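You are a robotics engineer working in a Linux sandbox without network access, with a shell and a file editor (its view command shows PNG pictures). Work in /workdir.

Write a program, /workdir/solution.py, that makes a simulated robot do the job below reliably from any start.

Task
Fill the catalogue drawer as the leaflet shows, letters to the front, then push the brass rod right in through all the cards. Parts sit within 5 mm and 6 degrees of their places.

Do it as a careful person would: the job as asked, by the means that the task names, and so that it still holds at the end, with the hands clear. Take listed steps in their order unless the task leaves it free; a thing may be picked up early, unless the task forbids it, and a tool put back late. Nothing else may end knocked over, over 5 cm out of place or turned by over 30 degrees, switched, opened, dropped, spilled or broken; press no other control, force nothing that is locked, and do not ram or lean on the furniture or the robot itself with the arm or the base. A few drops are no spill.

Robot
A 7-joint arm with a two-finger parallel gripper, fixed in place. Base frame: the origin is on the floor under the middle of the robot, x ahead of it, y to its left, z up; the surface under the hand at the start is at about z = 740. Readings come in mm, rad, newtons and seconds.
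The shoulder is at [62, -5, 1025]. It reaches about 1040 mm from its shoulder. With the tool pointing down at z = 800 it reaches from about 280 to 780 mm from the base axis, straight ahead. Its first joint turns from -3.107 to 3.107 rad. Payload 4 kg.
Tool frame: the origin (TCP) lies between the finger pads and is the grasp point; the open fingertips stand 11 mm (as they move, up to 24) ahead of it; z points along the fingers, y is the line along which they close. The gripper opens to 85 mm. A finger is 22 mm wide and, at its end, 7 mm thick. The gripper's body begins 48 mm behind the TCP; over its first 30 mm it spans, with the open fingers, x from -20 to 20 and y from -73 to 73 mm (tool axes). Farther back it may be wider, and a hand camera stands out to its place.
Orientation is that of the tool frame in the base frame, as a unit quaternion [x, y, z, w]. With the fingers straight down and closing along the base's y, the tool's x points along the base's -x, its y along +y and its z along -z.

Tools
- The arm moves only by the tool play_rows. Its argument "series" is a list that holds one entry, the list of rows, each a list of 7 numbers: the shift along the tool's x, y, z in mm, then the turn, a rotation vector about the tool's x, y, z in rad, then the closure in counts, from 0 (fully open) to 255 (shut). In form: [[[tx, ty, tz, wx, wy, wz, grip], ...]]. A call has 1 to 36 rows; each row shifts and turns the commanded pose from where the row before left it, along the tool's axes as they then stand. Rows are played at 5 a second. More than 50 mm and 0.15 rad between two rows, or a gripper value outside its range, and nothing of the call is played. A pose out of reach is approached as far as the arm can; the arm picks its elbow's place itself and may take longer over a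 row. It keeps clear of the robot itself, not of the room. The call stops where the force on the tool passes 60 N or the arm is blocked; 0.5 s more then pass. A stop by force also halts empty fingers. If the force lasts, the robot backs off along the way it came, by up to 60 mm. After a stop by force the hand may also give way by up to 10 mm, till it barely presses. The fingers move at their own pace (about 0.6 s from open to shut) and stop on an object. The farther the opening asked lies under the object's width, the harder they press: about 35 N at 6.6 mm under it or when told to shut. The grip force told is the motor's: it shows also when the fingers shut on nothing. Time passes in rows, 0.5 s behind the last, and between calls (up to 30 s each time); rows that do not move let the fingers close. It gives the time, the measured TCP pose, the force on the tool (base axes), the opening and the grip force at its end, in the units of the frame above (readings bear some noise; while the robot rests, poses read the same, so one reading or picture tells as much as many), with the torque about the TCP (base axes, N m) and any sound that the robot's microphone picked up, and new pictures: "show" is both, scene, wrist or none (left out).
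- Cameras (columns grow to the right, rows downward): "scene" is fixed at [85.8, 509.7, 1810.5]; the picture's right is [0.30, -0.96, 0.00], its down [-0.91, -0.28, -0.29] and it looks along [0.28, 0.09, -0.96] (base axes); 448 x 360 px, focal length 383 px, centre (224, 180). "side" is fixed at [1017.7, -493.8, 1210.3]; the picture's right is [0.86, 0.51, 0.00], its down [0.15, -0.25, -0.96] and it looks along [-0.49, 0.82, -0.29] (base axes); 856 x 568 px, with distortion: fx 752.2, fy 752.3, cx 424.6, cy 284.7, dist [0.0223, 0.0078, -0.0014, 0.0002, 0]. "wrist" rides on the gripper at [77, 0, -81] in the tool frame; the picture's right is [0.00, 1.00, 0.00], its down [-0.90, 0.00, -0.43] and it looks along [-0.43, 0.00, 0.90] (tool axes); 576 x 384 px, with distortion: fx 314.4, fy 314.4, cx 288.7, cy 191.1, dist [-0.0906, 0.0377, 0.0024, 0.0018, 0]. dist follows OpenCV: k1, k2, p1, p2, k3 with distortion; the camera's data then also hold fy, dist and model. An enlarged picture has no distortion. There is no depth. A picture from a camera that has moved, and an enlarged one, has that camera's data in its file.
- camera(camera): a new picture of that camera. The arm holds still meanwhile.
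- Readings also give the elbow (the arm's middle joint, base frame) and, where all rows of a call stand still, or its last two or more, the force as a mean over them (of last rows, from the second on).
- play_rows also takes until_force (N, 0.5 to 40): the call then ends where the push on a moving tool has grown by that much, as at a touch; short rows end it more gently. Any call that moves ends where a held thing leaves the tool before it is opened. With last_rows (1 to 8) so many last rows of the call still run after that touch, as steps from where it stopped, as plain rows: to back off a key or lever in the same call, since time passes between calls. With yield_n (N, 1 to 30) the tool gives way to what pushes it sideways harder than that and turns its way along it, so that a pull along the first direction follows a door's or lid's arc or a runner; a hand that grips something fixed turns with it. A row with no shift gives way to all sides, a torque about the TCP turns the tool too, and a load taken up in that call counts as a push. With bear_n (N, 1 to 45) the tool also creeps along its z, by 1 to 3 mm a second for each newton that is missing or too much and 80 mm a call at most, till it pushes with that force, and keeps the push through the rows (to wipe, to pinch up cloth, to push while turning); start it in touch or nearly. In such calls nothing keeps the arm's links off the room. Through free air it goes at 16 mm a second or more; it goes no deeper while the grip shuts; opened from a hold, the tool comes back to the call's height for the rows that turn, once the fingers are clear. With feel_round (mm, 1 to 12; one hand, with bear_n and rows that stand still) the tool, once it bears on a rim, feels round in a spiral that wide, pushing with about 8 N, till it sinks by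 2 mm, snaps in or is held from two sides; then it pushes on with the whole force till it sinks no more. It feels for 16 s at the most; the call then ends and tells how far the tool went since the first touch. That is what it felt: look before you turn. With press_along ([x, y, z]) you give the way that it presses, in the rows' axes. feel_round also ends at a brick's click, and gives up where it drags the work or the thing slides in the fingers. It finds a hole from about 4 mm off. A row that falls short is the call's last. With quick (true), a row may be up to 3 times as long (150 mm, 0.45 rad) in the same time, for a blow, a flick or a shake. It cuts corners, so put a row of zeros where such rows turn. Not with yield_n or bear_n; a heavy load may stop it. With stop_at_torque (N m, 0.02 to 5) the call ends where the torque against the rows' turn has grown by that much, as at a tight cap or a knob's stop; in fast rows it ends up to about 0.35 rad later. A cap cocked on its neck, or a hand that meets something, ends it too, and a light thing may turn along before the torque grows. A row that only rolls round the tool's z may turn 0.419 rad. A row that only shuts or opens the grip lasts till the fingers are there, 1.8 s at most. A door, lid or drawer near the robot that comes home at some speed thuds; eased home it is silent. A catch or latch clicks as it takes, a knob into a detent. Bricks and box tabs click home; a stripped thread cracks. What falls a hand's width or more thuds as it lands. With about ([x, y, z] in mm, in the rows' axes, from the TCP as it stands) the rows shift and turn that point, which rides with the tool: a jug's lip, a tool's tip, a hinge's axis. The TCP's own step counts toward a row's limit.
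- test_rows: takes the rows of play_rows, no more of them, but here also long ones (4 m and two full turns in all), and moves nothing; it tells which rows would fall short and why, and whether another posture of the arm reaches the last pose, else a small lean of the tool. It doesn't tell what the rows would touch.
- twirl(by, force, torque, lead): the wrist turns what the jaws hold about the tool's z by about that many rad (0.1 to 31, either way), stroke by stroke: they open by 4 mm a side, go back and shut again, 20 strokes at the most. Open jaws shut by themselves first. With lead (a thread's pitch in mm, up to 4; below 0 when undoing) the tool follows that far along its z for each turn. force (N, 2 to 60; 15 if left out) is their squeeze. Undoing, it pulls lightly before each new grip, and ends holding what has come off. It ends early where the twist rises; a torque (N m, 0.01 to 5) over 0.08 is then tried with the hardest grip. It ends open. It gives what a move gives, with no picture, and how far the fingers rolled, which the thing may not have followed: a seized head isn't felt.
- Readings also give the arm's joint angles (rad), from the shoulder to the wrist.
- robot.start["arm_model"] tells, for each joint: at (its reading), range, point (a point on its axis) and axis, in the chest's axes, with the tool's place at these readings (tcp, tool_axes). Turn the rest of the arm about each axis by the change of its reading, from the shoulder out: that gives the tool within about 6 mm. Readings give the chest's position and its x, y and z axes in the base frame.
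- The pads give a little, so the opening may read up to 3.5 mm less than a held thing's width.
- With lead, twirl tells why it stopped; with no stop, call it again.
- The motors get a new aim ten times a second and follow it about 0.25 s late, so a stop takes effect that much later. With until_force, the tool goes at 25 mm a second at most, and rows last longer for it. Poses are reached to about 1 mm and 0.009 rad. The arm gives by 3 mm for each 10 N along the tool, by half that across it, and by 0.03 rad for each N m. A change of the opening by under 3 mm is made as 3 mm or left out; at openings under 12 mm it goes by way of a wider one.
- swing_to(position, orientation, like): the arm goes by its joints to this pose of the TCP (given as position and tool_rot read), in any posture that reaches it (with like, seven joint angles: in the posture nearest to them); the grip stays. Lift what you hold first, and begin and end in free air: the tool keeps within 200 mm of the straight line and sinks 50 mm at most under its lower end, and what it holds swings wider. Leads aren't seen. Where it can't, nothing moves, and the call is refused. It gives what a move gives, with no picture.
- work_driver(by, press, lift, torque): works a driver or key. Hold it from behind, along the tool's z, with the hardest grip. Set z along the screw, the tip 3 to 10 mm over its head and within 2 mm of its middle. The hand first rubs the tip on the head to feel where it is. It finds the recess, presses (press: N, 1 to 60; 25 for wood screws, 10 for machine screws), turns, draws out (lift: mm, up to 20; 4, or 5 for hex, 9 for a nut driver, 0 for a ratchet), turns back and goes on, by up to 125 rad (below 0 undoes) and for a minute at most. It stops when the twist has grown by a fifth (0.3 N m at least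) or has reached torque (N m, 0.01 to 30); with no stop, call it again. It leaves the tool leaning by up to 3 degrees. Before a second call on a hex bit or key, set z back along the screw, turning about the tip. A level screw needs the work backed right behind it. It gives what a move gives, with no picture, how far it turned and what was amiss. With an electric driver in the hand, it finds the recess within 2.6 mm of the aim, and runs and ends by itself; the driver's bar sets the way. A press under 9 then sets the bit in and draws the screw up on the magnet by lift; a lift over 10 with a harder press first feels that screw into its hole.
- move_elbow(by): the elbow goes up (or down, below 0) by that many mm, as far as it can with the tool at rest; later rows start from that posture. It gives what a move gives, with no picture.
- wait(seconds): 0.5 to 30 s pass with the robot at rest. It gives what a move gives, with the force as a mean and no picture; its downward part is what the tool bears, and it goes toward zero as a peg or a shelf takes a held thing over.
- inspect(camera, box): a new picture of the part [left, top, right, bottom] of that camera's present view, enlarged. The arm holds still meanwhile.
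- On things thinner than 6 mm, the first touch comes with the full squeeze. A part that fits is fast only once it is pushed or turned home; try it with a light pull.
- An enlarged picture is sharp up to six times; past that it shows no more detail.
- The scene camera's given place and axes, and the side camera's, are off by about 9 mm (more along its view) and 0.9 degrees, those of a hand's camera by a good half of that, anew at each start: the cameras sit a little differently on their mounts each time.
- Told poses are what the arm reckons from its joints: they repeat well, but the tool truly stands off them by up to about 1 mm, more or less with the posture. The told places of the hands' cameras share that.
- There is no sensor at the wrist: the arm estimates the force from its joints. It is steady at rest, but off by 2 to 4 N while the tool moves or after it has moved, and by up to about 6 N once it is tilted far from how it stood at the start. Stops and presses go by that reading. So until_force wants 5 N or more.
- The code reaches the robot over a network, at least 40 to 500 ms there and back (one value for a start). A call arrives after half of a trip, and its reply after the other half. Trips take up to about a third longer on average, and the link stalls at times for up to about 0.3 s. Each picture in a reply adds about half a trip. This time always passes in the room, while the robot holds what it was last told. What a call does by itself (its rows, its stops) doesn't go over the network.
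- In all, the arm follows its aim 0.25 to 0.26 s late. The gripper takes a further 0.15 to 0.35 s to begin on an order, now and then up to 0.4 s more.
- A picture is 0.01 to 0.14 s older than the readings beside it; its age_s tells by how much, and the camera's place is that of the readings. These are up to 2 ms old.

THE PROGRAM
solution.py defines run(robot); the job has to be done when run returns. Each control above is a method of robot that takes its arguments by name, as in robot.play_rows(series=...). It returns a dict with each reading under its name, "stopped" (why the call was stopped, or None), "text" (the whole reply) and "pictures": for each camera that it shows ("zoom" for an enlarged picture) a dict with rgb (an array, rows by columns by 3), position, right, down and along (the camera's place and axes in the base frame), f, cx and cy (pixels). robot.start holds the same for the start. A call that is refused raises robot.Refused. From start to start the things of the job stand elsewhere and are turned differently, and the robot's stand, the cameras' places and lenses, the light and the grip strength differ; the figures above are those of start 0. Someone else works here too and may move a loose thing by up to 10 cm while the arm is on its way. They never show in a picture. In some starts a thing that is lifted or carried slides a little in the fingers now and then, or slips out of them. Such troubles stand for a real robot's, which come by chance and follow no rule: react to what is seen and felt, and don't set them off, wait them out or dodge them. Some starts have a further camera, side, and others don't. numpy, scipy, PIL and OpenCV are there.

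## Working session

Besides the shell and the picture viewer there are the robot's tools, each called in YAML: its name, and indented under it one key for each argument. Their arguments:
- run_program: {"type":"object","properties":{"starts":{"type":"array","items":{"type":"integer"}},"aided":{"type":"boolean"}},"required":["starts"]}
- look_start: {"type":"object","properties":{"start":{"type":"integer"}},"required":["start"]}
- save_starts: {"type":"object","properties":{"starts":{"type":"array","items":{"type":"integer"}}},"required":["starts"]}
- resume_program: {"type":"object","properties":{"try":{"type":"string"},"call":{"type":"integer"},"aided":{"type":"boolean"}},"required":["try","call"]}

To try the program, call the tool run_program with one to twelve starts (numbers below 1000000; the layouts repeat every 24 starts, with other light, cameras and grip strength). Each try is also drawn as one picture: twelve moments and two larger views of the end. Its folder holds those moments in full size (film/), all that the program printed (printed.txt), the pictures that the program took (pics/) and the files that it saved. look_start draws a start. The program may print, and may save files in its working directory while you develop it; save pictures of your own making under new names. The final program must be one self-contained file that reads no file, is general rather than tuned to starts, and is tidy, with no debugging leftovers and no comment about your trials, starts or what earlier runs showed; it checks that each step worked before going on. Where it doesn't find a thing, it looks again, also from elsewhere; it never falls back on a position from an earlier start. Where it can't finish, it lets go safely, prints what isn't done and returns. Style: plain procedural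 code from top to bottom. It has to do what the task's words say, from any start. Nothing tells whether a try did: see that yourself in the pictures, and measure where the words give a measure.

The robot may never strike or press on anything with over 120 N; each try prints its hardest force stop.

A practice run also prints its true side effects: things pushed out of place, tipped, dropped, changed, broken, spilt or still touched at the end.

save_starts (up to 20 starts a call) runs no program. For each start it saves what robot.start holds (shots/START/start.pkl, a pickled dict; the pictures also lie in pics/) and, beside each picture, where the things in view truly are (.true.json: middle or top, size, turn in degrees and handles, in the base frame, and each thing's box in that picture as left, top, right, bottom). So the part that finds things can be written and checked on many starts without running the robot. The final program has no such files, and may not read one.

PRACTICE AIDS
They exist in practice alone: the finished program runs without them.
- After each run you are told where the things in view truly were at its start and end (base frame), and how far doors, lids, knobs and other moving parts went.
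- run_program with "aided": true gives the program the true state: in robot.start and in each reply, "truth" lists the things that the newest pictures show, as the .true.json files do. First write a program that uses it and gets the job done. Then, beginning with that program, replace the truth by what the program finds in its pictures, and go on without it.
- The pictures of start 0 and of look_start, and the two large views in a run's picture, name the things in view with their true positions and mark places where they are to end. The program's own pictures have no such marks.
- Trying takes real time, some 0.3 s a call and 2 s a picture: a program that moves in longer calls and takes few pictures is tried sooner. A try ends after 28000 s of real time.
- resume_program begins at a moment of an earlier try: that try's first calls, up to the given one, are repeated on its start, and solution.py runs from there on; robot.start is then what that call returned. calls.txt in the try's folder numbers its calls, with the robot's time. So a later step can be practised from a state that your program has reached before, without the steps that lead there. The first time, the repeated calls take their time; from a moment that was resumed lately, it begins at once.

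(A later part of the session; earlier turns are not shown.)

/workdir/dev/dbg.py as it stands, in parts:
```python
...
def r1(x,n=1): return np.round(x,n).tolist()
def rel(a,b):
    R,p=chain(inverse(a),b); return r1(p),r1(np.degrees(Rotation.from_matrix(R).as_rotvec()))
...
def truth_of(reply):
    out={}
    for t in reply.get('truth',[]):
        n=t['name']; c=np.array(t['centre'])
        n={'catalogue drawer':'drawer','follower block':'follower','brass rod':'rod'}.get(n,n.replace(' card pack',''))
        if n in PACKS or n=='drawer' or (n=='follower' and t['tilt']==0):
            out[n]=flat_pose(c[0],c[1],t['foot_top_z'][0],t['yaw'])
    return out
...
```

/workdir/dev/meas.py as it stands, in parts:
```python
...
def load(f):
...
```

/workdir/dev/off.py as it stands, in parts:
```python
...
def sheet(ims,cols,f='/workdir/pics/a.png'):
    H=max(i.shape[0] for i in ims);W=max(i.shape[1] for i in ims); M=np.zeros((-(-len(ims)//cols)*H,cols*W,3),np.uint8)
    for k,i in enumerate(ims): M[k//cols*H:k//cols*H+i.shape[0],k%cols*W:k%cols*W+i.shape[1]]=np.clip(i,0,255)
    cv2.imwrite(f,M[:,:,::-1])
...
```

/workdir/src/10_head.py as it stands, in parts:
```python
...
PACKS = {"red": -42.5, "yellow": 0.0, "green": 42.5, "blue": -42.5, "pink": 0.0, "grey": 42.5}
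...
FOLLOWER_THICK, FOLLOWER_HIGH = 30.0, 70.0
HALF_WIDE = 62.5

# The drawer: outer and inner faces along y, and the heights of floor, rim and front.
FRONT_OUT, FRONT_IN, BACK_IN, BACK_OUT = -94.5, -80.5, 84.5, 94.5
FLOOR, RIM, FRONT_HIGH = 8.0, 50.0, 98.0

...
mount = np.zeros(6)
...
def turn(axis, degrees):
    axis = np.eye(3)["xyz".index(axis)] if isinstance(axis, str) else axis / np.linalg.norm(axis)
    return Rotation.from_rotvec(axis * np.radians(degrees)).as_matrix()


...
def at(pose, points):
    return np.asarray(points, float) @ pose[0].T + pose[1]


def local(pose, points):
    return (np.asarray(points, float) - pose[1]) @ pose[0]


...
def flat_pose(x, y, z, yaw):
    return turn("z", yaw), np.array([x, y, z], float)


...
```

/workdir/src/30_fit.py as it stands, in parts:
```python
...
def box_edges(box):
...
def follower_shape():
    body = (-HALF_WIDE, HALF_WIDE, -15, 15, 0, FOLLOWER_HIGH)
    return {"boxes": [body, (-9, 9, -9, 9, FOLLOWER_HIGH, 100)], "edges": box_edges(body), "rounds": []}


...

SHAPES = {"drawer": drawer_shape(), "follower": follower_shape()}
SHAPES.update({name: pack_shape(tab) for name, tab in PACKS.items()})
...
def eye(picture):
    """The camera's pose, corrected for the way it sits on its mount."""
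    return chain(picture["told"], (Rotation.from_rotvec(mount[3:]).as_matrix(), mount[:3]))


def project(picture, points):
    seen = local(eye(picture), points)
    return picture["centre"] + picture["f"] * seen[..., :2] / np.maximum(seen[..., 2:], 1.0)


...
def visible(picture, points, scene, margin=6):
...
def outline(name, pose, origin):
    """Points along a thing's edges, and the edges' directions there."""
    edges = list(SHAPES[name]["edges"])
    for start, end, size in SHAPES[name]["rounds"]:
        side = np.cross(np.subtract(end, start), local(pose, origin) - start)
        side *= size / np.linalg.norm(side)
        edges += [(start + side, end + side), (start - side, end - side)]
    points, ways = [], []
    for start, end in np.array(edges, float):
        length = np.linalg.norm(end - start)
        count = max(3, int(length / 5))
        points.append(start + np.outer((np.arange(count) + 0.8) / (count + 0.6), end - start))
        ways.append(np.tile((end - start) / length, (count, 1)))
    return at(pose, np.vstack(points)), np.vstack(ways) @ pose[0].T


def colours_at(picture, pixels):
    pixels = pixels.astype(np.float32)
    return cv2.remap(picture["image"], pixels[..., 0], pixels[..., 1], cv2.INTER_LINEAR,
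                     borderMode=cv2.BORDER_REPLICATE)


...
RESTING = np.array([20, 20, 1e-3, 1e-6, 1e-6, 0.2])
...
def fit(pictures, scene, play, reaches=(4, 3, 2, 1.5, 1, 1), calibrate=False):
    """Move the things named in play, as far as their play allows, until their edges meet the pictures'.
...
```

run_program:
  starts: [12,13,14,15,16,17,18,19,20,21,22,23]
  aided: true

```text
start 12: the program ran to its end; ended at 20 s after 10 calls; force stops 0; side effects: none; picture: runs/014_start12/film.png
truly, at the start (base frame, mm): catalogue drawer middle [390.0, 487.0, 789.0], turned 166.0 degrees; red card pack middle [515.0, 296.0, 797.0], turned -38.0 degrees; yellow card pack middle [152.0, 545.0, 797.0], turned -45.0 degrees; green card pack middle [561.0, 355.0, 797.0], turned -38.0 degrees; blue card pack middle [258.0, 651.0, 797.0], turned -45.0 degrees; pink card pack middle [468.0, 237.0, 797.0], turned -38.0 degrees; grey card pack middle [205.0, 598.0, 797.0], turned -45.0 degrees; follower block middle [96.0, 714.0, 802.0], turned 30.0 degrees; brass rod middle [638.0, 250.0, 768.0], turned -38.0 degrees; card and rod board middle [546.0, 271.0, 756.0], turned -38.0 degrees
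truly, at the end (base frame, mm): catalogue drawer middle [390.0, 487.0, 789.0], turned 166.0 degrees; red card pack middle [515.0, 296.0, 797.0], turned -38.0 degrees; yellow card pack middle [152.0, 545.0, 797.0], turned -45.0 degrees; green card pack middle [561.0, 355.0, 797.0], turned -38.0 degrees; blue card pack middle [258.0, 651.0, 797.0], turned -45.0 degrees; pink card pack middle [468.0, 237.0, 797.0], turned -38.0 degrees; grey card pack middle [205.0, 598.0, 797.0], turned -45.0 degrees; follower block middle [96.0, 714.0, 802.0], turned 30.0 degrees; brass rod middle [638.0, 250.0, 768.0], turned -38.0 degrees; card and rod board middle [546.0, 271.0, 756.0], turned -38.0 degrees; catalogue leaflet middle [594.0, 708.0, 873.0], turned -33.0 degrees; card board middle [177.0, 626.0, 755.0], turned -45.0 degrees
True [459.8, 222.8, 1088.5] 367
True [308.0, 384.2, 1088.5] 365
True [99.1, 455.2, 1088.7] 366
True [339.0, 533.0, 1038.3] 671
True [429.0, 426.9, 1038.2] 637

start 13: the program ran to its end; ended at 22 s after 10 calls; force stops 0; side effects: none; picture: runs/014_start13/film.png
truly, at the start (base frame, mm): catalogue drawer middle [447.0, 532.0, 789.0], turned -51.0 degrees; red card pack middle [495.0, 310.0, 797.0], turned -46.0 degrees; yellow card pack middle [124.0, 538.0, 797.0], turned -47.0 degrees; green card pack middle [548.0, 363.0, 797.0], turned -46.0 degrees; blue card pack middle [234.0, 641.0, 797.0], turned -47.0 degrees; pink card pack middle [441.0, 258.0, 797.0], turned -46.0 degrees; grey card pack middle [179.0, 590.0, 797.0], turned -47.0 degrees; follower block middle [124.0, 737.0, 802.0], turned -25.0 degrees; brass rod middle [611.0, 248.0, 768.0], turned -46.0 degrees; card and rod board middle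 [523.0, 282.0, 756.0], turned -46.0 degrees
truly, at the end (base frame, mm): catalogue drawer middle [447.0, 532.0, 789.0], turned -51.0 degrees; red card pack middle [495.0, 310.0, 797.0], turned -46.0 degrees; yellow card pack middle [124.0, 538.0, 797.0], turned -47.0 degrees; green card pack middle [548.0, 363.0, 797.0], turned -46.0 degrees; blue card pack middle [234.0, 641.0, 797.0], turned -47.0 degrees; pink card pack middle [441.0, 258.0, 797.0], turned -46.0 degrees; grey card pack middle [179.0, 590.0, 797.0], turned -47.0 degrees; follower block middle [124.0, 737.0, 802.0], turned -25.0 degrees; brass rod middle [611.0, 248.0, 768.0], turned -46.0 degrees; card and rod board middle [523.0, 282.0, 756.0], turned -46.0 degrees; catalogue leaflet middle [666.0, 645.0, 873.0], turned -41.0 degrees; card board middle [152.0, 619.0, 755.0], turned -47.0 degrees
True [454.5, 232.3, 1088.5] 366
True [298.9, 389.7, 1089.1] 368
True [88.3, 455.2, 1089.4] 367
True [354.4, 550.6, 1038.8] 690
True [445.7, 455.2, 1038.2] 664

start 14: the program ran to its end; ended at 23 s after 10 calls; force stops 0; side effects: none; picture: runs/014_start14/film.png
truly, at the start (base frame, mm): catalogue drawer middle [476.0, 511.0, 789.0], turned 116.0 degrees; red card pack middle [569.0, 291.0, 797.0], turned -43.0 degrees; yellow card pack middle [209.0, 557.0, 797.0], turned -52.0 degrees; green card pack middle [620.0, 346.0, 797.0], turned -43.0 degrees; blue card pack middle [328.0, 649.0, 797.0], turned -52.0 degrees; pink card pack middle [519.0, 236.0, 797.0], turned -43.0 degrees; grey card pack middle [269.0, 603.0, 797.0], turned -52.0 degrees; follower block middle [127.0, 793.0, 755.0], turned 23.0 degrees; brass rod middle [689.0, 235.0, 768.0],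 turned -43.0 degrees; card board middle [244.0, 635.0, 755.0], turned -52.0 degrees
truly, at the end (base frame, mm): catalogue drawer middle [476.0, 511.0, 789.0], turned 116.0 degrees; red card pack middle [569.0, 291.0, 797.0], turned -43.0 degrees; yellow card pack middle [209.0, 557.0, 797.0], turned -52.0 degrees; green card pack middle [620.0, 346.0, 797.0], turned -43.0 degrees; blue card pack middle [328.0, 649.0, 797.0], turned -52.0 degrees; pink card pack middle [519.0, 236.0, 797.0], turned -43.0 degrees; grey card pack middle [269.0, 603.0, 797.0], turned -52.0 degrees; follower block middle [127.0, 793.0, 755.0], turned 23.0 degrees; brass rod middle [689.0, 235.0, 768.0], turned -43.0 degrees; card and rod board middle [599.0, 264.0, 756.0], turned -43.0 degrees; catalogue leaflet middle [720.0, 687.0, 873.0], turned -28.0 degrees; card board middle [244.0, 635.0, 755.0], turned -52.0 degrees
True [478.7, 188.0, 1088.0] 366
True [340.6, 362.0, 1088.6] 367
True [137.8, 449.6, 1088.6] 365
True [413.0, 543.4, 1037.9] 711
True [501.3, 437.4, 1038.4] 686

start 15: the program ran to its end; ended at 20 s after 10 calls; force stops 0; side effects: none; picture: runs/014_start15/film.png
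truly, at the start (base frame, mm): catalogue drawer middle [341.0, 584.0, 789.0], turned -49.0 degrees; red card pack middle [396.0, 337.0, 797.0], turned -45.0 degrees; yellow card pack middle [27.0, 576.0, 797.0], turned -40.0 degrees; green card pack middle [449.0, 390.0, 797.0], turned -45.0 degrees; blue card pack middle [124.0, 691.0, 797.0], turned -40.0 degrees; pink card pack middle [343.0, 284.0, 797.0], turned -45.0 degrees; grey card pack middle [75.0, 634.0, 797.0], turned -40.0 degrees; follower block middle [-22.0, 749.0, 802.0], turned -77.0 degrees; brass rod middle [513.0, 276.0, 768.0], turned -45.0 degrees; card and rod board middle [424.0, 308.0, 756.0], turned -45.0 degrees; catalogue leaflet middle [586.0, 648.0, 873.0], turned -46.0 degrees
truly, at the end (base frame, mm): catalogue drawer middle [341.0, 584.0, 789.0], turned -49.0 degrees; red card pack middle [396.0, 337.0, 797.0], turned -45.0 degrees; yellow card pack middle [27.0, 576.0, 797.0], turned -40.0 degrees; green card pack middle [449.0, 390.0, 797.0], turned -45.0 degrees; blue card pack middle [124.0, 691.0, 797.0], turned -40.0 degrees; pink card pack middle [343.0, 284.0, 797.0], turned -45.0 degrees; grey card pack middle [75.0, 634.0, 797.0], turned -40.0 degrees; follower block middle [-22.0, 749.0, 802.0], turned -77.0 degrees; brass rod middle [513.0, 276.0, 768.0], turned -45.0 degrees; card and rod board middle [424.0, 308.0, 756.0], turned -45.0 degrees; catalogue leaflet middle [586.0, 648.0, 873.0], turned -46.0 degrees; card board middle [45.0, 659.0, 755.0], turned -40.0 degrees
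True [390.3, 315.6, 1088.4] 366
True [203.1, 433.6, 1088.6] 367
True [-17.0, 448.5, 1087.8] 366
True [249.3, 607.0, 1038.7] 701
True [337.7, 490.3, 1038.3] 636

start 16: the program ran to its end; ended at 20 s after 10 calls; force stops 0; side effects: none; picture: runs/014_start16/film.png
truly, at the start (base frame, mm): catalogue drawer middle [379.0, 581.0, 789.0], turned -43.0 degrees; red card pack middle [469.0, 336.0, 797.0], turned -46.0 degrees; yellow card pack middle [99.0, 599.0, 797.0], turned -47.0 degrees; green card pack middle [523.0, 388.0, 797.0], turned -46.0 degrees; blue card pack middle [210.0, 701.0, 797.0], turned -47.0 degrees; pink card pack middle [414.0, 284.0, 797.0], turned -46.0 degrees; grey card pack middle [154.0, 650.0, 797.0], turned -47.0 degrees; follower block middle [123.0, 813.0, 802.0], turned -108.0 degrees; brass rod middle [585.0, 273.0, 768.0], turned -46.0 degrees; card board middle [127.0, 680.0, 755.0], turned -47.0 degrees
truly, at the end (base frame, mm): catalogue drawer middle [379.0, 581.0, 789.0], turned -43.0 degrees; red card pack middle [469.0, 336.0, 797.0], turned -46.0 degrees; yellow card pack middle [99.0, 599.0, 797.0], turned -47.0 degrees; green card pack middle [523.0, 388.0, 797.0], turned -46.0 degrees; blue card pack middle [210.0, 701.0, 797.0], turned -47.0 degrees; pink card pack middle [414.0, 284.0, 797.0], turned -46.0 degrees; grey card pack middle [154.0, 650.0, 797.0], turned -47.0 degrees; follower block middle [123.0, 813.0, 802.0], turned -108.0 degrees; brass rod middle [585.0, 273.0, 768.0], turned -46.0 degrees; card and rod board middle [496.0, 307.0, 756.0], turned -46.0 degrees; catalogue leaflet middle [609.0, 758.0, 873.0], turned -61.0 degrees; card board middle [127.0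, 680.0, 755.0], turned -47.0 degrees
True [407.4, 297.6, 1088.6] 367
True [227.4, 425.5, 1088.4] 367
True [6.8, 452.8, 1088.1] 364
True [308.6, 609.5, 1038.3] 720
True [395.7, 490.3, 1038.8] 664

start 17: the program ran to its end; ended at 21 s after 10 calls; force stops 0; side effects: none; picture: runs/014_start17/film.png
truly, at the start (base frame, mm): catalogue drawer middle [483.0, 568.0, 789.0], turned -52.0 degrees; red card pack middle [537.0, 342.0, 797.0], turned -38.0 degrees; yellow card pack middle [188.0, 568.0, 797.0], turned -41.0 degrees; green card pack middle [584.0, 400.0, 797.0], turned -38.0 degrees; blue card pack middle [285.0, 682.0, 797.0], turned -41.0 degrees; pink card pack middle [491.0, 283.0, 797.0], turned -38.0 degrees; grey card pack middle [236.0, 625.0, 797.0], turned -41.0 degrees; follower block middle [83.0, 803.0, 755.0], turned -109.0 degrees; brass rod middle [661.0, 295.0, 768.0], turned -38.0 degrees; card board middle [206.0, 651.0, 755.0], turned -41.0 degrees
truly, at the end (base frame, mm): catalogue drawer middle [483.0, 568.0, 789.0], turned -52.0 degrees; red card pack middle [537.0, 342.0, 797.0], turned -38.0 degrees; yellow card pack middle [188.0, 568.0, 797.0], turned -41.0 degrees; green card pack middle [584.0, 400.0, 797.0], turned -38.0 degrees; blue card pack middle [285.0, 682.0, 797.0], turned -41.0 degrees; pink card pack middle [491.0, 283.0, 797.0], turned -38.0 degrees; grey card pack middle [236.0, 625.0, 797.0], turned -41.0 degrees; follower block middle [83.0, 803.0, 755.0], turned -109.0 degrees; brass rod middle [661.0, 295.0, 768.0], turned -38.0 degrees; card and rod board middle [569.0, 317.0, 756.0], turned -38.0 degrees; catalogue leaflet middle [735.0, 696.0, 873.0], turned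 -31.0 degrees; card board middle [206.0, 651.0, 755.0], turned -41.0 degrees
True [462.0, 218.4, 1089.6] 367
True [312.5, 381.1, 1089.1] 366
True [104.1, 454.5, 1088.8] 368
True [390.2, 566.8, 1038.7] 719
True [485.6, 489.6, 1039.6] 711

start 18: the program ran to its end; ended at 21 s after 10 calls; force stops 0; side effects: none; picture: runs/014_start18/film.png
truly, at the start (base frame, mm): catalogue drawer middle [479.0, 578.0, 789.0], turned -39.0 degrees; red card pack middle [543.0, 316.0, 797.0], turned -23.0 degrees; yellow card pack middle [187.0, 581.0, 797.0], turned -45.0 degrees; green card pack middle [572.0, 385.0, 797.0], turned -23.0 degrees; blue card pack middle [293.0, 687.0, 797.0], turned -45.0 degrees; pink card pack middle [514.0, 247.0, 797.0], turned -23.0 degrees; grey card pack middle [240.0, 634.0, 797.0], turned -45.0 degrees; follower block middle [130.0, 734.0, 802.0], turned 33.0 degrees; brass rod middle [674.0, 305.0, 768.0], turned -23.0 degrees
truly, at the end (base frame, mm): catalogue drawer middle [479.0, 578.0, 789.0], turned -39.0 degrees; red card pack middle [543.0, 316.0, 797.0], turned -23.0 degrees; yellow card pack middle [187.0, 581.0, 797.0], turned -45.0 degrees; green card pack middle [572.0, 385.0, 797.0], turned -23.0 degrees; blue card pack middle [293.0, 687.0, 797.0], turned -45.0 degrees; pink card pack middle [514.0, 247.0, 797.0], turned -23.0 degrees; grey card pack middle [240.0, 634.0, 797.0], turned -45.0 degrees; follower block middle [130.0, 734.0, 802.0], turned 33.0 degrees; brass rod middle [674.0, 305.0, 768.0], turned -23.0 degrees; card and rod board middle [580.0, 301.0, 756.0], turned -23.0 degrees; catalogue leaflet middle [669.0, 712.0, 873.0], turned -43.0 degrees; card board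 middle [212.0, 662.0, 755.0], turned -45.0 degrees
True [468.2, 207.3, 1088.3] 366
True [323.3, 374.3, 1088.5] 367
True [116.0, 452.5, 1088.2] 367
True [386.7, 568.8, 1038.0] 719
True [486.4, 481.6, 1039.2] 705

start 19: the program ran to its end; ended at 21 s after 10 calls; force stops 0; side effects: none; picture: runs/014_start19/film.png
truly, at the start (base frame, mm): catalogue drawer middle [459.0, 590.0, 789.0], turned -36.0 degrees; red card pack middle [518.0, 361.0, 797.0], turned -40.0 degrees; yellow card pack middle [136.0, 612.0, 797.0], turned -47.0 degrees; green card pack middle [566.0, 419.0, 797.0], turned -40.0 degrees; blue card pack middle [246.0, 714.0, 797.0], turned -47.0 degrees; pink card pack middle [470.0, 303.0, 797.0], turned -40.0 degrees; grey card pack middle [191.0, 663.0, 797.0], turned -47.0 degrees; follower block middle [46.0, 699.0, 802.0], turned 15.0 degrees; brass rod middle [641.0, 312.0, 768.0], turned -40.0 degrees; card and rod board middle [549.0, 335.0, 756.0], turned -40.0 degrees
truly, at the end (base frame, mm): catalogue drawer middle [459.0, 590.0, 789.0], turned -36.0 degrees; red card pack middle [518.0, 361.0, 797.0], turned -40.0 degrees; yellow card pack middle [136.0, 612.0, 797.0], turned -47.0 degrees; green card pack middle [566.0, 419.0, 797.0], turned -40.0 degrees; blue card pack middle [246.0, 714.0, 797.0], turned -47.0 degrees; pink card pack middle [470.0, 303.0, 797.0], turned -40.0 degrees; grey card pack middle [191.0, 663.0, 797.0], turned -47.0 degrees; follower block middle [46.0, 699.0, 802.0], turned 15.0 degrees; brass rod middle [641.0, 312.0, 768.0], turned -40.0 degrees; card and rod board middle [549.0, 335.0, 756.0], turned -40.0 degrees; catalogue leaflet middle [532.0, 864.0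, 873.0], turned -50.0 degrees
True [440.7, 254.5, 1089.2] 366
True [276.1, 402.8, 1088.6] 367
True [61.9, 456.3, 1088.6] 367
True [353.0, 588.8, 1038.1] 719
True [462.5, 509.4, 1038.2] 713

start 20: the program ran to its end; ended at 20 s after 10 calls; force stops 0; side effects: none; picture: runs/014_start20/film.png
truly, at the start (base frame, mm): catalogue drawer middle [568.0, 508.0, 789.0], turned -38.0 degrees; red card pack middle [608.0, 266.0, 797.0], turned -45.0 degrees; yellow card pack middle [250.0, 516.0, 797.0], turned -41.0 degrees; green card pack middle [661.0, 319.0, 797.0], turned -45.0 degrees; blue card pack middle [349.0, 629.0, 797.0], turned -41.0 degrees; pink card pack middle [555.0, 213.0, 797.0], turned -45.0 degrees; grey card pack middle [299.0, 573.0, 797.0], turned -41.0 degrees; follower block middle [124.0, 611.0, 802.0], turned -154.0 degrees; brass rod middle [725.0, 206.0, 768.0], turned -45.0 degrees; card board middle [269.0, 599.0, 755.0], turned -41.0 degrees
truly, at the end (base frame, mm): catalogue drawer middle [568.0, 508.0, 789.0], turned -38.0 degrees; red card pack middle [608.0, 266.0, 797.0], turned -45.0 degrees; yellow card pack middle [250.0, 516.0, 797.0], turned -41.0 degrees; green card pack middle [661.0, 319.0, 797.0], turned -45.0 degrees; blue card pack middle [349.0, 629.0, 797.0], turned -41.0 degrees; pink card pack middle [555.0, 213.0, 797.0], turned -45.0 degrees; grey card pack middle [299.0, 573.0, 797.0], turned -41.0 degrees; follower block middle [124.0, 611.0, 802.0], turned -154.0 degrees; brass rod middle [725.0, 206.0, 768.0], turned -45.0 degrees; card and rod board middle [636.0, 238.0, 756.0], turned -45.0 degrees; catalogue leaflet middle [743.0, 676.0, 873.0], turned -43.0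 degrees; card board middle [269.0, 599.0, 755.0], turned -41.0 degrees
True [497.9, 136.3, 1089.1] 368
True [383.4, 325.3, 1087.9] 368
True [192.7, 437.4, 1088.1] 366
True [467.0, 516.9, 1038.3] 720
True [566.4, 423.4, 1037.2] 720

start 21: the program ran to its end; ended at 22 s after 10 calls; force stops 0; side effects: none; picture: runs/014_start21/film.png
truly, at the start (base frame, mm): catalogue drawer middle [336.0, 580.0, 789.0], turned -58.0 degrees; red card pack middle [395.0, 328.0, 797.0], turned -44.0 degrees; yellow card pack middle [33.0, 581.0, 797.0], turned -45.0 degrees; green card pack middle [447.0, 382.0, 797.0], turned -44.0 degrees; blue card pack middle [138.0, 688.0, 797.0], turned -45.0 degrees; pink card pack middle [342.0, 274.0, 797.0], turned -44.0 degrees; grey card pack middle [86.0, 634.0, 797.0], turned -45.0 degrees; follower block middle [-10.0, 734.0, 767.0], turned 45.0 degrees; brass rod middle [513.0, 269.0, 768.0], turned -44.0 degrees; card and rod board middle [423.0, 300.0, 756.0], turned -44.0 degrees
truly, at the end (base frame, mm): catalogue drawer middle [336.0, 580.0, 789.0], turned -58.0 degrees; red card pack middle [395.0, 328.0, 797.0], turned -44.0 degrees; yellow card pack middle [33.0, 581.0, 797.0], turned -45.0 degrees; green card pack middle [447.0, 382.0, 797.0], turned -44.0 degrees; blue card pack middle [138.0, 688.0, 797.0], turned -45.0 degrees; pink card pack middle [342.0, 274.0, 797.0], turned -44.0 degrees; grey card pack middle [86.0, 634.0, 797.0], turned -45.0 degrees; follower block middle [-10.0, 734.0, 767.0], turned 45.0 degrees; brass rod middle [513.0, 269.0, 768.0], turned -44.0 degrees; card and rod board middle [423.0, 300.0, 756.0], turned -44.0 degrees; catalogue leaflet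 middle [553.0, 737.0, 873.0], turned -52.0 degrees; card board middle [57.0, 662.0, 755.0], turned -45.0 degrees
True [421.2, 280.5, 1089.3] 367
True [247.0, 417.0, 1088.8] 367
True [30.0, 455.4, 1089.1] 367
True [253.4, 605.2, 1038.8] 700
True [334.7, 483.9, 1038.4] 631

start 22: the program ran to its end; ended at 21 s after 10 calls; force stops 0; side effects: none; picture: runs/014_start22/film.png
truly, at the start (base frame, mm): catalogue drawer middle [321.0, 507.0, 789.0], turned -48.0 degrees; red card pack middle [400.0, 248.0, 797.0], turned -44.0 degrees; yellow card pack middle [46.0, 510.0, 797.0], turned -45.0 degrees; green card pack middle [452.0, 302.0, 797.0], turned -44.0 degrees; blue card pack middle [152.0, 616.0, 797.0], turned -45.0 degrees; pink card pack middle [348.0, 193.0, 797.0], turned -44.0 degrees; grey card pack middle [99.0, 563.0, 797.0], turned -45.0 degrees; follower block middle [-10.0, 727.0, 790.0], turned 57.0 degrees; brass rod middle [519.0, 190.0, 768.0], turned -44.0 degrees; card board middle [71.0, 591.0, 755.0], turned -45.0 degrees
truly, at the end (base frame, mm): catalogue drawer middle [321.0, 507.0, 789.0], turned -48.0 degrees; red card pack middle [400.0, 248.0, 797.0], turned -44.0 degrees; yellow card pack middle [46.0, 510.0, 797.0], turned -45.0 degrees; green card pack middle [452.0, 302.0, 797.0], turned -44.0 degrees; blue card pack middle [152.0, 616.0, 797.0], turned -45.0 degrees; pink card pack middle [348.0, 193.0, 797.0], turned -44.0 degrees; grey card pack middle [99.0, 563.0, 797.0], turned -45.0 degrees; follower block middle [-10.0, 727.0, 790.0], turned 57.0 degrees; brass rod middle [519.0, 190.0, 768.0], turned -44.0 degrees; card and rod board middle [429.0, 220.0, 756.0], turned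 -44.0 degrees; catalogue leaflet middle [452.0, 734.0, 873.0], turned -47.0 degrees; card board middle [71.0, 591.0, 755.0], turned -45.0 degrees
True [442.3, 253.8, 1089.1] 368
True [277.6, 402.7, 1088.2] 366
True [64.2, 456.5, 1088.5] 366
True [252.8, 531.0, 1037.7] 637
True [331.5, 409.4, 1038.9] 574

start 23: the program ran to its end; ended at 19 s after 10 calls; force stops 0; side effects: none; picture: runs/014_start23/film.png
truly, at the start (base frame, mm): catalogue drawer middle [322.0, 566.0, 789.0], turned -35.0 degrees; red card pack middle [398.0, 320.0, 797.0], turned -44.0 degrees; yellow card pack middle [41.0, 576.0, 797.0], turned -44.0 degrees; green card pack middle [450.0, 374.0, 797.0], turned -44.0 degrees; blue card pack middle [146.0, 683.0, 797.0], turned -44.0 degrees; pink card pack middle [345.0, 267.0, 797.0], turned -44.0 degrees; grey card pack middle [94.0, 629.0, 797.0], turned -44.0 degrees; follower block middle [136.0, 786.0, 790.0], turned 136.0 degrees; brass rod middle [515.0, 261.0, 768.0], turned -44.0 degrees; card and rod board middle [426.0, 292.0, 756.0], turned -44.0 degrees
truly, at the end (base frame, mm): catalogue drawer middle [322.0, 566.0, 789.0], turned -35.0 degrees; red card pack middle [398.0, 320.0, 797.0], turned -44.0 degrees; yellow card pack middle [41.0, 576.0, 797.0], turned -44.0 degrees; green card pack middle [450.0, 374.0, 797.0], turned -44.0 degrees; blue card pack middle [146.0, 683.0, 797.0], turned -44.0 degrees; pink card pack middle [345.0, 267.0, 797.0], turned -44.0 degrees; grey card pack middle [94.0, 629.0, 797.0], turned -44.0 degrees; follower block middle [136.0, 786.0, 790.0], turned 136.0 degrees; brass rod middle [515.0, 261.0, 768.0], turned -44.0 degrees; card and rod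 board middle [426.0, 292.0, 756.0], turned -44.0 degrees; catalogue leaflet middle [489.0, 780.0, 873.0], turned -48.0 degrees; card board middle [65.0, 657.0, 755.0], turned -44.0 degrees
True [402.8, 302.3, 1089.1] 366
True [221.6, 427.3, 1088.8] 366
True [1.6, 451.9, 1088.5] 365
True [250.1, 595.2, 1038.8] 691
True [329.8, 473.2, 1038.9] 621
```

```bash
cd /workdir
cat >> dev/off.py <<'EOF'
def loadstart(s):
    r=f"{'013' if s<12 else '014'}_start{s}"; d=f'/workdir/runs/{r}'
    out=[]
    for f in sorted(glob.glob(d+'/snap*.pkl')):
        p=pickle.load(open(f,'rb')); p['image']=p['image'].astype(np.float32); out.append(p)
    return out,pickle.load(open(d+'/truth.pkl','rb'))
EOF
python -c "
exec(open('dev/off.py').read())
ims=[]
for s in range(24):
    P,T=loadstart(s); ims.append(cv2.resize(P[1]['image'][:300],None,fx=.55,fy=.55,interpolation=cv2.INTER_AREA))
    if s in (0,9,17,21): print(T['follower block'])
print(T['brass rod'])
sheet(ims,5)"
```

```text
{'name': 'follower block', 'centre': [91.0, 819.0, 755.0], 'size': [125.0, 30.0, 100.0], 'yaw': 30.0, 'tilt': 90, 'foot_top_z': [740.0, 770.0]}
{'name': 'follower block', 'centre': [-93.0, 635.0, 755.0], 'size': [125.0, 30.0, 100.0], 'yaw': 80.0, 'tilt': 90, 'foot_top_z': [740.0, 770.0]}
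{'name': 'follower block', 'centre': [83.0, 803.0, 755.0], 'size': [125.0, 30.0, 100.0], 'yaw': -109.0, 'tilt': 90, 'foot_top_z': [740.0, 770.0]}
{'name': 'follower block', 'centre': [-10.0, 734.0, 767.0], 'size': [125.0, 30.0, 100.0], 'yaw': 45.0, 'tilt': 90, 'foot_top_z': [752.0, 782.0]}
{'name': 'brass rod', 'centre': [515.0, 261.0, 768.0], 'size': [16.0, 16.0, 216.0], 'yaw': -44.0, 'tilt': 90, 'foot_top_z': [759.0, 778.0]}
```

View /workdir/pics/a.png

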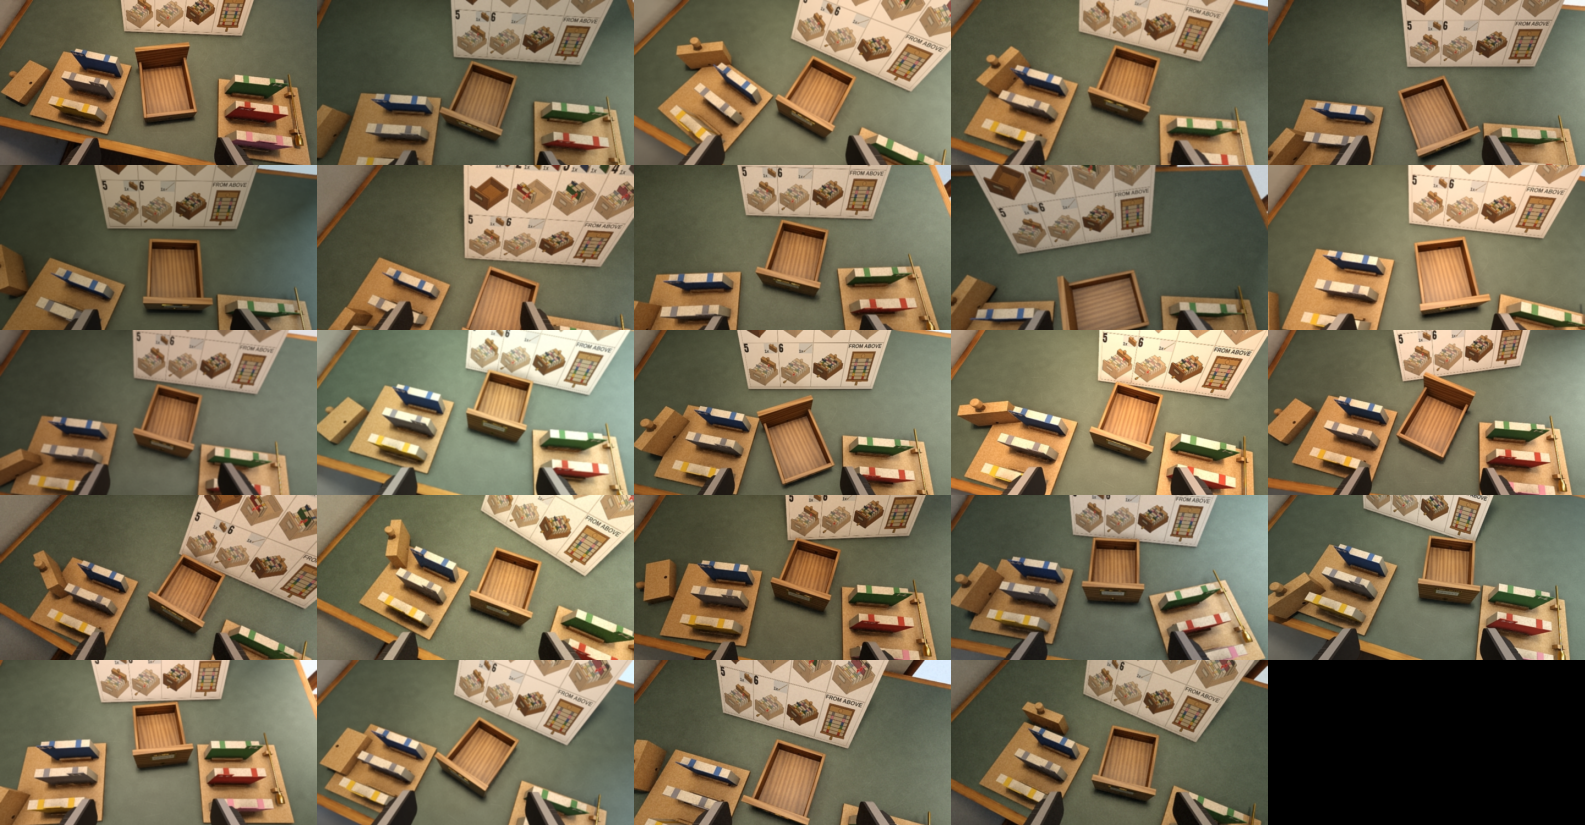

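```bash
cd /workdir; python - <<'EOF'
import re
s=open('src/30_fit.py').read()
s=s.replace('''    return {"boxes": [body, (-9, 9, -9, 9, FOLLOWER_HIGH, 100)], "edges": box_edges(body), "rounds": []}
''','''    knob = [((0, 0, FOLLOWER_HIGH), (0, 0, 86), 7, 7), ((0, 0, 87), (0, 0, 99), 11, 11)]
    return {"boxes": [body, (-5, 5, -5, 5, FOLLOWER_HIGH, 86), (-7.5, 7.5, -7.5, 7.5, 86, 100)],
            "edges": box_edges(body), "rounds": knob}


def rod_shape():
    """The rod's origin is on its axis, half way along; its tip lies towards y."""
    parts = ((-ROD_HALF, ROD_KNOB, 8, 8), (ROD_KNOB, ROD_NECK, 6, 6), (ROD_NECK, ROD_HALF - 5, 2.5, 2.5),
             (ROD_HALF - 5, ROD_HALF, 2.5, 0.5))
    ends = [((-4, y, 7.3), (4, y, 7.3)) for y in (-ROD_HALF, ROD_KNOB)]
    return {"boxes": [(-5.5, 5.5, -ROD_HALF, ROD_KNOB, -5.5, 5.5), (-1.7, 1.7, ROD_KNOB, ROD_HALF - 5, -1.7, 1.7)],
            "edges": ends, "rounds": [((0, a, 0), (0, b, 0), first, last) for a, b, first, last in parts]}
''')
s=s.replace('"follower": follower_shape()}','"follower": follower_shape(), "rod": rod_shape()}')
s=s.replace('''    for start, end, size in SHAPES[name]["rounds"]:
        side = np.cross(np.subtract(end, start), local(pose, origin) - start)
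        side *= size / np.linalg.norm(side)
        edges += [(start + side, end + side), (start - side, end - side)]
''','''    for start, end, first, last in SHAPES[name]["rounds"]:
        side = np.cross(np.subtract(end, start), local(pose, origin) - start + 1e-3)
        side /= np.linalg.norm(side)
        edges += [(start + sign * first * side, end + sign * last * side) for sign in (1, -1)]
''')
open('src/30_fit.py','w').write(s)
s=open('src/10_head.py').read()
s=s.replace('''HALF_WIDE = 62.5
''','''HALF_WIDE = 62.5

# The rod: half its length, and where along it the knob and the knob's neck end.
ROD_HALF, ROD_KNOB, ROD_NECK = 108.5, -86.5, -78.5
''')
open('src/10_head.py','w').write(s)
EOF
cat >> dev/off.py <<'EOF'
def true_scene(T,s=None):
    out=truth_of({'truth':T.values()}); r=T['brass rod']; out['rod']=flat_pose(*r['centre'],r['yaw'])
    f=T['follower block']
    if f['tilt']:
        R=turn('z',f['yaw'])@turn('x',90 if s==17 else -90); out['follower']=(R,np.array(f['centre'])-50*R[:,2])
    return out
EOF
cat > t4.py <<'EOF'
exec(open('dev/off.py').read())
import time
out={}; ims=[]
for s in range(24):
    P,T=loadstart(s); sc=true_scene(T,s); S=dict(sc); mount[:]=0
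    q=fit(P,sc,{n:RESTING*[.03,.03,1,1,1,.05] for n in sc},(10,8,6,5,4,3,2,1.5,1,1),True)
    q=fit(P,sc,{n:RESTING for n in sc},(3,2,1.5,1,1),True)
    out[s]=(sc,mount.copy())
    print(s,r1(mount[:3]),r1(mount[3:]*1e3),{n[:3]:q[n][0] for n in q},'fol',rel(S['follower'],sc['follower'])[0],'rod',rel(S['rod'],sc['rod'])[0])
pickle.dump(out,open('cal.pkl','wb'))
EOF
python t4.py
```

```text
0 [1.3, -1.2, -3.4] [0.8, 0.3, 5.9] {'dra': 0.95, 'red': 0.95, 'yel': 0.85, 'gre': 0.9, 'blu': 0.86, 'pin': 0.74, 'rod': 0.76, 'fol': 0.93} fol [1.0, 0.0, -0.3] rod [1.2, 1.8, 0.0]
1 [-1.5, -10.5, 0.1] [-8.7, 5.0, -5.4] {'dra': 0.9, 'red': 0.83, 'yel': 0.81, 'gre': 0.8, 'blu': 0.8, 'pin': 0.81, 'fol': 0.85, 'rod': 0.58} fol [1.6, 0.7, 0.0] rod [1.0, -1.5, 0.0]
2 [5.0, 1.1, 4.2] [-3.3, 6.4, -1.8] {'dra': 0.92, 'red': 0.74, 'yel': 0.79, 'gre': 0.89, 'blu': 0.84, 'pin': 0.76, 'fol': 0.96, 'rod': 0.89} fol [0.5, -0.2, -0.0] rod [1.3, 0.5, -0.0]
3 [1.5, -1.1, 9.2] [-7.8, 7.1, -3.2] {'dra': 0.93, 'red': 0.85, 'yel': 0.79, 'gre': 0.85, 'blu': 0.87, 'pin': 0.76, 'fol': 0.92, 'rod': 0.7} fol [-0.4, 0.6, 0.0] rod [-0.5, 1.1, -0.0]
4 [1.5, -0.3, -5.9] [1.1, -5.2, 1.3] {'dra': 0.91, 'red': 0.87, 'yel': 0.82, 'gre': 0.82, 'blu': 0.8, 'pin': 0.69, 'fol': 0.93, 'rod': 0.66} fol [0.6, -1.1, 0.0] rod [-1.1, 1.7, -0.0]
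5 [-5.9, -0.6, 11.1] [8.9, 14.8, 1.1] {'dra': 0.92, 'red': 0.8, 'yel': 0.72, 'gre': 0.84, 'blu': 0.88, 'pin': 0.77, 'fol': 0.92, 'rod': 0.7} fol [-0.8, -1.2, -0.0] rod [0.6, 0.3, -0.0]
6 [7.4, -2.3, -11.7] [-2.9, 1.9, -5.1] {'dra': 0.95, 'red': 0.82, 'yel': 0.82, 'gre': 0.81, 'blu': 0.86, 'pin': 0.87, 'fol': 0.91, 'rod': 0.77} fol [-0.6, 0.9, 0.0] rod [-0.0, 1.0, -0.0]
7 [-0.6, -6.3, 10.4] [-0.8, 2.8, 7.9] {'dra': 0.95, 'red': 0.84, 'yel': 0.69, 'gre': 0.84, 'blu': 0.84, 'pin': 0.84, 'fol': 0.91, 'rod': 0.68} fol [0.1, -0.9, 0.0] rod [-1.1, -0.2, -0.0]
8 [-2.6, -4.1, 5.8] [4.3, -2.3, 3.2] {'dra': 0.94, 'red': 0.76, 'yel': 0.78, 'gre': 0.75, 'blu': 0.87, 'pin': 0.7, 'fol': 0.92, 'rod': 0.68} fol [0.3, -0.5, -0.0] rod [0.8, -0.1, 0.0]
9 [2.9, -5.4, 14.5] [-5.3, -6.6, 4.5] {'dra': 0.9, 'red': 0.75, 'yel': 0.89, 'gre': 0.83, 'blu': 0.92, 'pin': 0.8, 'rod': 0.73, 'fol': 0.85} fol [1.9, -0.0, -0.1] rod [0.5, 0.9, 0.0]
10 [-3.1, -0.8, -10.4] [-5.7, 0.9, 5.3] {'dra': 0.93, 'red': 0.86, 'yel': 0.75, 'gre': 0.82, 'blu': 0.8, 'pin': 0.75, 'fol': 0.83, 'rod': 0.5} fol [1.8, -0.0, 0.0] rod [-1.4, -3.7, -0.0]
11 [0.1, -2.5, 1.3] [-4.8, -1.9, -0.9] {'dra': 0.91, 'red': 0.75, 'yel': 0.87, 'gre': 0.78, 'blu': 0.96, 'pin': 0.82, 'rod': 0.55, 'fol': 0.9} fol [0.3, -0.0, 0.1] rod [0.6, -0.6, 0.0]
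12 [5.0, -3.8, -19.4] [-7.6, 3.3, 13.7] {'dra': 0.93, 'red': 0.9, 'yel': 0.89, 'gre': 0.91, 'blu': 0.89, 'pin': 0.81, 'fol': 0.95, 'rod': 0.67} fol [-1.1, -0.3, -0.0] rod [0.3, -0.5, 0.0]
13 [2.7, 0.9, 7.4] [-7.8, -7.4, -1.8] {'dra': 0.95, 'red': 0.87, 'yel': 0.84, 'gre': 0.9, 'blu': 0.88, 'pin': 0.85, 'fol': 0.93, 'rod': 0.75} fol [-0.8, -0.7, 0.0] rod [0.1, 1.8, 0.0]
14 [2.4, -3.4, -9.0] [-3.4, -7.7, -5.5] {'dra': 0.94, 'red': 0.87, 'yel': 0.84, 'gre': 0.87, 'blu': 0.85, 'pin': 0.9, 'rod': 0.69, 'fol': 0.91} fol [0.4, -0.0, 0.3] rod [1.3, 1.0, 0.0]
15 [-0.2, -1.9, -11.6] [-1.0, 3.1, -5.1] {'dra': 0.92, 'red': 0.74, 'yel': 0.82, 'gre': 0.86, 'blu': 0.85, 'pin': 0.77, 'fol': 0.95, 'rod': 0.64} fol [2.8, -1.4, -0.0] rod [-0.3, -1.1, 0.0]
16 [-1.0, -0.5, 3.8] [-6.8, -2.4, 1.6] {'dra': 0.93, 'red': 0.86, 'yel': 0.82, 'gre': 0.8, 'blu': 0.92, 'pin': 0.76, 'fol': 0.94, 'rod': 0.75} fol [0.9, -0.7, -0.0] rod [-0.1, 0.9, 0.0]
17 [-2.9, -5.3, 3.7] [-0.4, -3.2, 4.8] {'dra': 0.95, 'red': 0.84, 'yel': 0.89, 'gre': 0.89, 'blu': 0.92, 'pin': 0.87, 'rod': 0.62, 'fol': 0.93} fol [0.6, -0.0, -1.7] rod [1.1, -1.7, 0.0]
18 [4.7, 1.1, 3.5] [1.9, -14.0, 8.6] {'dra': 0.94, 'red': 0.91, 'yel': 0.89, 'gre': 0.88, 'blu': 0.89, 'pin': 0.82, 'fol': 0.93, 'rod': 0.62} fol [0.4, -0.8, -0.0] rod [0.6, 0.6, 0.0]
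19 [4.3, 2.3, 3.2] [-1.9, 10.5, -1.2] {'dra': 0.95, 'red': 0.84, 'yel': 0.92, 'gre': 0.82, 'blu': 0.83, 'pin': 0.89, 'fol': 0.94, 'rod': 0.66} fol [0.1, 1.1, 0.0] rod [-0.5, -1.4, 0.0]
20 [3.7, -1.6, -5.4] [2.5, 3.9, 4.2] {'dra': 0.92, 'red': 0.86, 'yel': 0.79, 'gre': 0.86, 'blu': 0.96, 'pin': 0.79, 'fol': 0.92, 'rod': 0.75} fol [2.1, -0.1, 0.0] rod [0.4, 0.6, 0.0]
21 [5.4, 2.5, -9.6] [0.8, -5.7, -14.6] {'dra': 0.91, 'red': 0.76, 'yel': 0.74, 'gre': 0.87, 'blu': 0.82, 'pin': 0.76, 'rod': 0.71, 'fol': 0.31} fol [0.2, -0.0, 4.6] rod [-0.7, 1.6, -0.0]
22 [0.3, -3.0, 7.5] [-9.2, -4.5, 2.2] {'dra': 0.94, 'red': 0.8, 'yel': 0.81, 'gre': 0.88, 'blu': 0.94, 'pin': 0.78, 'fol': 0.86, 'rod': 0.75} fol [-0.8, -0.8, -0.0] rod [-0.3, 0.9, 0.0]
23 [-4.8, 1.6, -8.8] [0.4, -3.7, -1.8] {'dra': 0.92, 'red': 0.72, 'yel': 0.87, 'gre': 0.86, 'blu': 0.85, 'pin': 0.7, 'fol': 0.82, 'rod': 0.75} fol [-0.9, -0.4, -0.0] rod [1.1, 2.2, 0.0]
```

```bash
cd /workdir; sed -i 's/90 if s==17 else -90/90 if s in (17,21) else -90/' dev/off.py; python t4.py | sed -n 22p; cat > t5.py <<'EOF'
exec(open('dev/off.py').read())
cal=pickle.load(open('cal.pkl','rb'))
def grid(xs,ys,zs): return np.array(np.meshgrid(xs,ys,zs),float).reshape(3,-1).T
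D={}
for s in range(24):
    P,T=loadstart(s); sc,m=cal[s]; mount[:]=m
    for p in P:
        def col(n,pts):
            w=at(sc[n],pts); v=visible(p,w,sc)
            if v.sum()<len(w)*.4: return None
            return np.log(np.median(colours_at(p,project(p,w[v])[None])[0],0)+4)
        for n in PACKS:
            band=col(n,grid([-37,-34,-31,31,34,37],[-3,1,5],[75.1])); paper=col(n,grid([-52,-15,-5,5,15,52],[-3,1,5],[75.1]))
            if band is None or paper is None: continue
            D.setdefault(n,[]).append(band-paper); D.setdefault('paper',[]).append(paper-[paper[1]]*3+[0,paper[1],0])
            if local(sc[n],eye(p)[1])[1]<-60:
                f=col(n,grid([-50,-34,-15,0,15,34,50],[-11.1],[45,55,65]))
                if f is not None: D.setdefault(n+'_f',[]).append(f-paper)
            if local(sc[n],eye(p)[1])[1]>60:
                f=col(n,grid([-52,-15,0,15,52],[11.1],[45,55,65]))
                if f is not None: D.setdefault('back',[]).append(f-paper)
        for n,pts in (('drawer',grid([-67.5,67.5],[-50,0,50],[50.1])),('follower',np.r_[grid([-50,-30,30,50],[-6,6],[70.1]),grid([-50,-30,30,50],[-15.1,15.1],[25,50])]),('rod',grid([0],[-100,-95,-50,-20,10,70],[8.1]))):
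            if n=='rod': pts[2:,2]=2.5
            c=col(n,pts)
            if c is not None: D.setdefault(n,[]).append(c-[c[1]]*3+[0,c[1],0])
for n,v in D.items():
    v=np.array(v)
    if n not in('paper','drawer','follower','rod'): v=np.c_[v[:,0]-v[:,1],v[:,1],v[:,2]-v[:,1]]
    print(f'{n:9}',len(v),' '.join(f'{k} '+str(r1(np.percentile(v[:,i],[1,50,99]),2)) for i,k in enumerate(('r-g','g','b-g'))))
EOF
python t5.py
```

```text
21 [5.2, 2.5, -9.5] [1.0, -5.3, -14.7] {'dra': 0.91, 'red': 0.76, 'yel': 0.74, 'gre': 0.87, 'blu': 0.82, 'pin': 0.77, 'rod': 0.7, 'fol': 0.9} fol [0.8, 0.0, 0.4] rod [-0.6, 1.7, -0.0]
red       60 r-g [0.74, 0.86, 1.05] g [-1.62, -1.06, -0.87] b-g [-0.21, -0.16, -0.07]
paper     342 r-g [-0.0, 0.13, 0.19] g [4.68, 5.3, 5.56] b-g [-0.28, -0.2, -0.08]
red_f     22 r-g [0.95, 1.11, 1.22] g [-2.12, -1.92, -1.64] b-g [-0.3, -0.2, -0.1]
green     70 r-g [-0.53, -0.45, -0.25] g [-0.57, -0.42, -0.29] b-g [-0.4, -0.37, -0.33]
green_f   41 r-g [-0.55, -0.43, -0.23] g [-1.48, -1.34, -1.1] b-g [-0.67, -0.56, -0.42]
pink      25 r-g [0.27, 0.3, 0.36] g [-0.29, -0.26, -0.14] b-g [0.19, 0.22, 0.27]
pink_f    6 r-g [0.4, 0.44, 0.47] g [-1.39, -1.29, -1.0] b-g [0.2, 0.29, 0.41]
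drawer    115 r-g [0.2, 0.34, 0.42] g [4.6, 4.92, 5.27] b-g [-0.64, -0.48, -0.34]
rod       45 r-g [0.08, 0.18, 0.31] g [4.59, 5.07, 5.36] b-g [-0.88, -0.45, -0.29]
yellow    48 r-g [0.09, 0.13, 0.19] g [-0.25, -0.1, -0.02] b-g [-1.14, -1.02, -0.73]
yellow_f  18 r-g [0.17, 0.2, 0.42] g [-1.4, -1.17, -0.91] b-g [-1.31, -1.12, -0.91]
blue      71 r-g [-0.42, -0.37, -0.16] g [-0.76, -0.64, -0.43] b-g [0.31, 0.49, 0.55]
blue_f    45 r-g [-0.48, -0.33, -0.05] g [-1.84, -1.71, -1.54] b-g [0.29, 0.54, 0.68]
grey      68 r-g [-0.08, -0.03, 0.14] g [-0.89, -0.47, -0.35] b-g [0.04, 0.14, 0.2]
grey_f    37 r-g [-0.0, 0.06, 0.28] g [-1.56, -1.41, -1.27] b-g [-0.16, 0.04, 0.17]
back      60 r-g [-0.01, 0.06, 0.13] g [-0.69, -0.49, -0.22] b-g [-0.18, -0.08, 0.01]
follower  30 r-g [0.28, 0.34, 0.4] g [4.12, 4.7, 5.05] b-g [-0.66, -0.57, -0.47]
```

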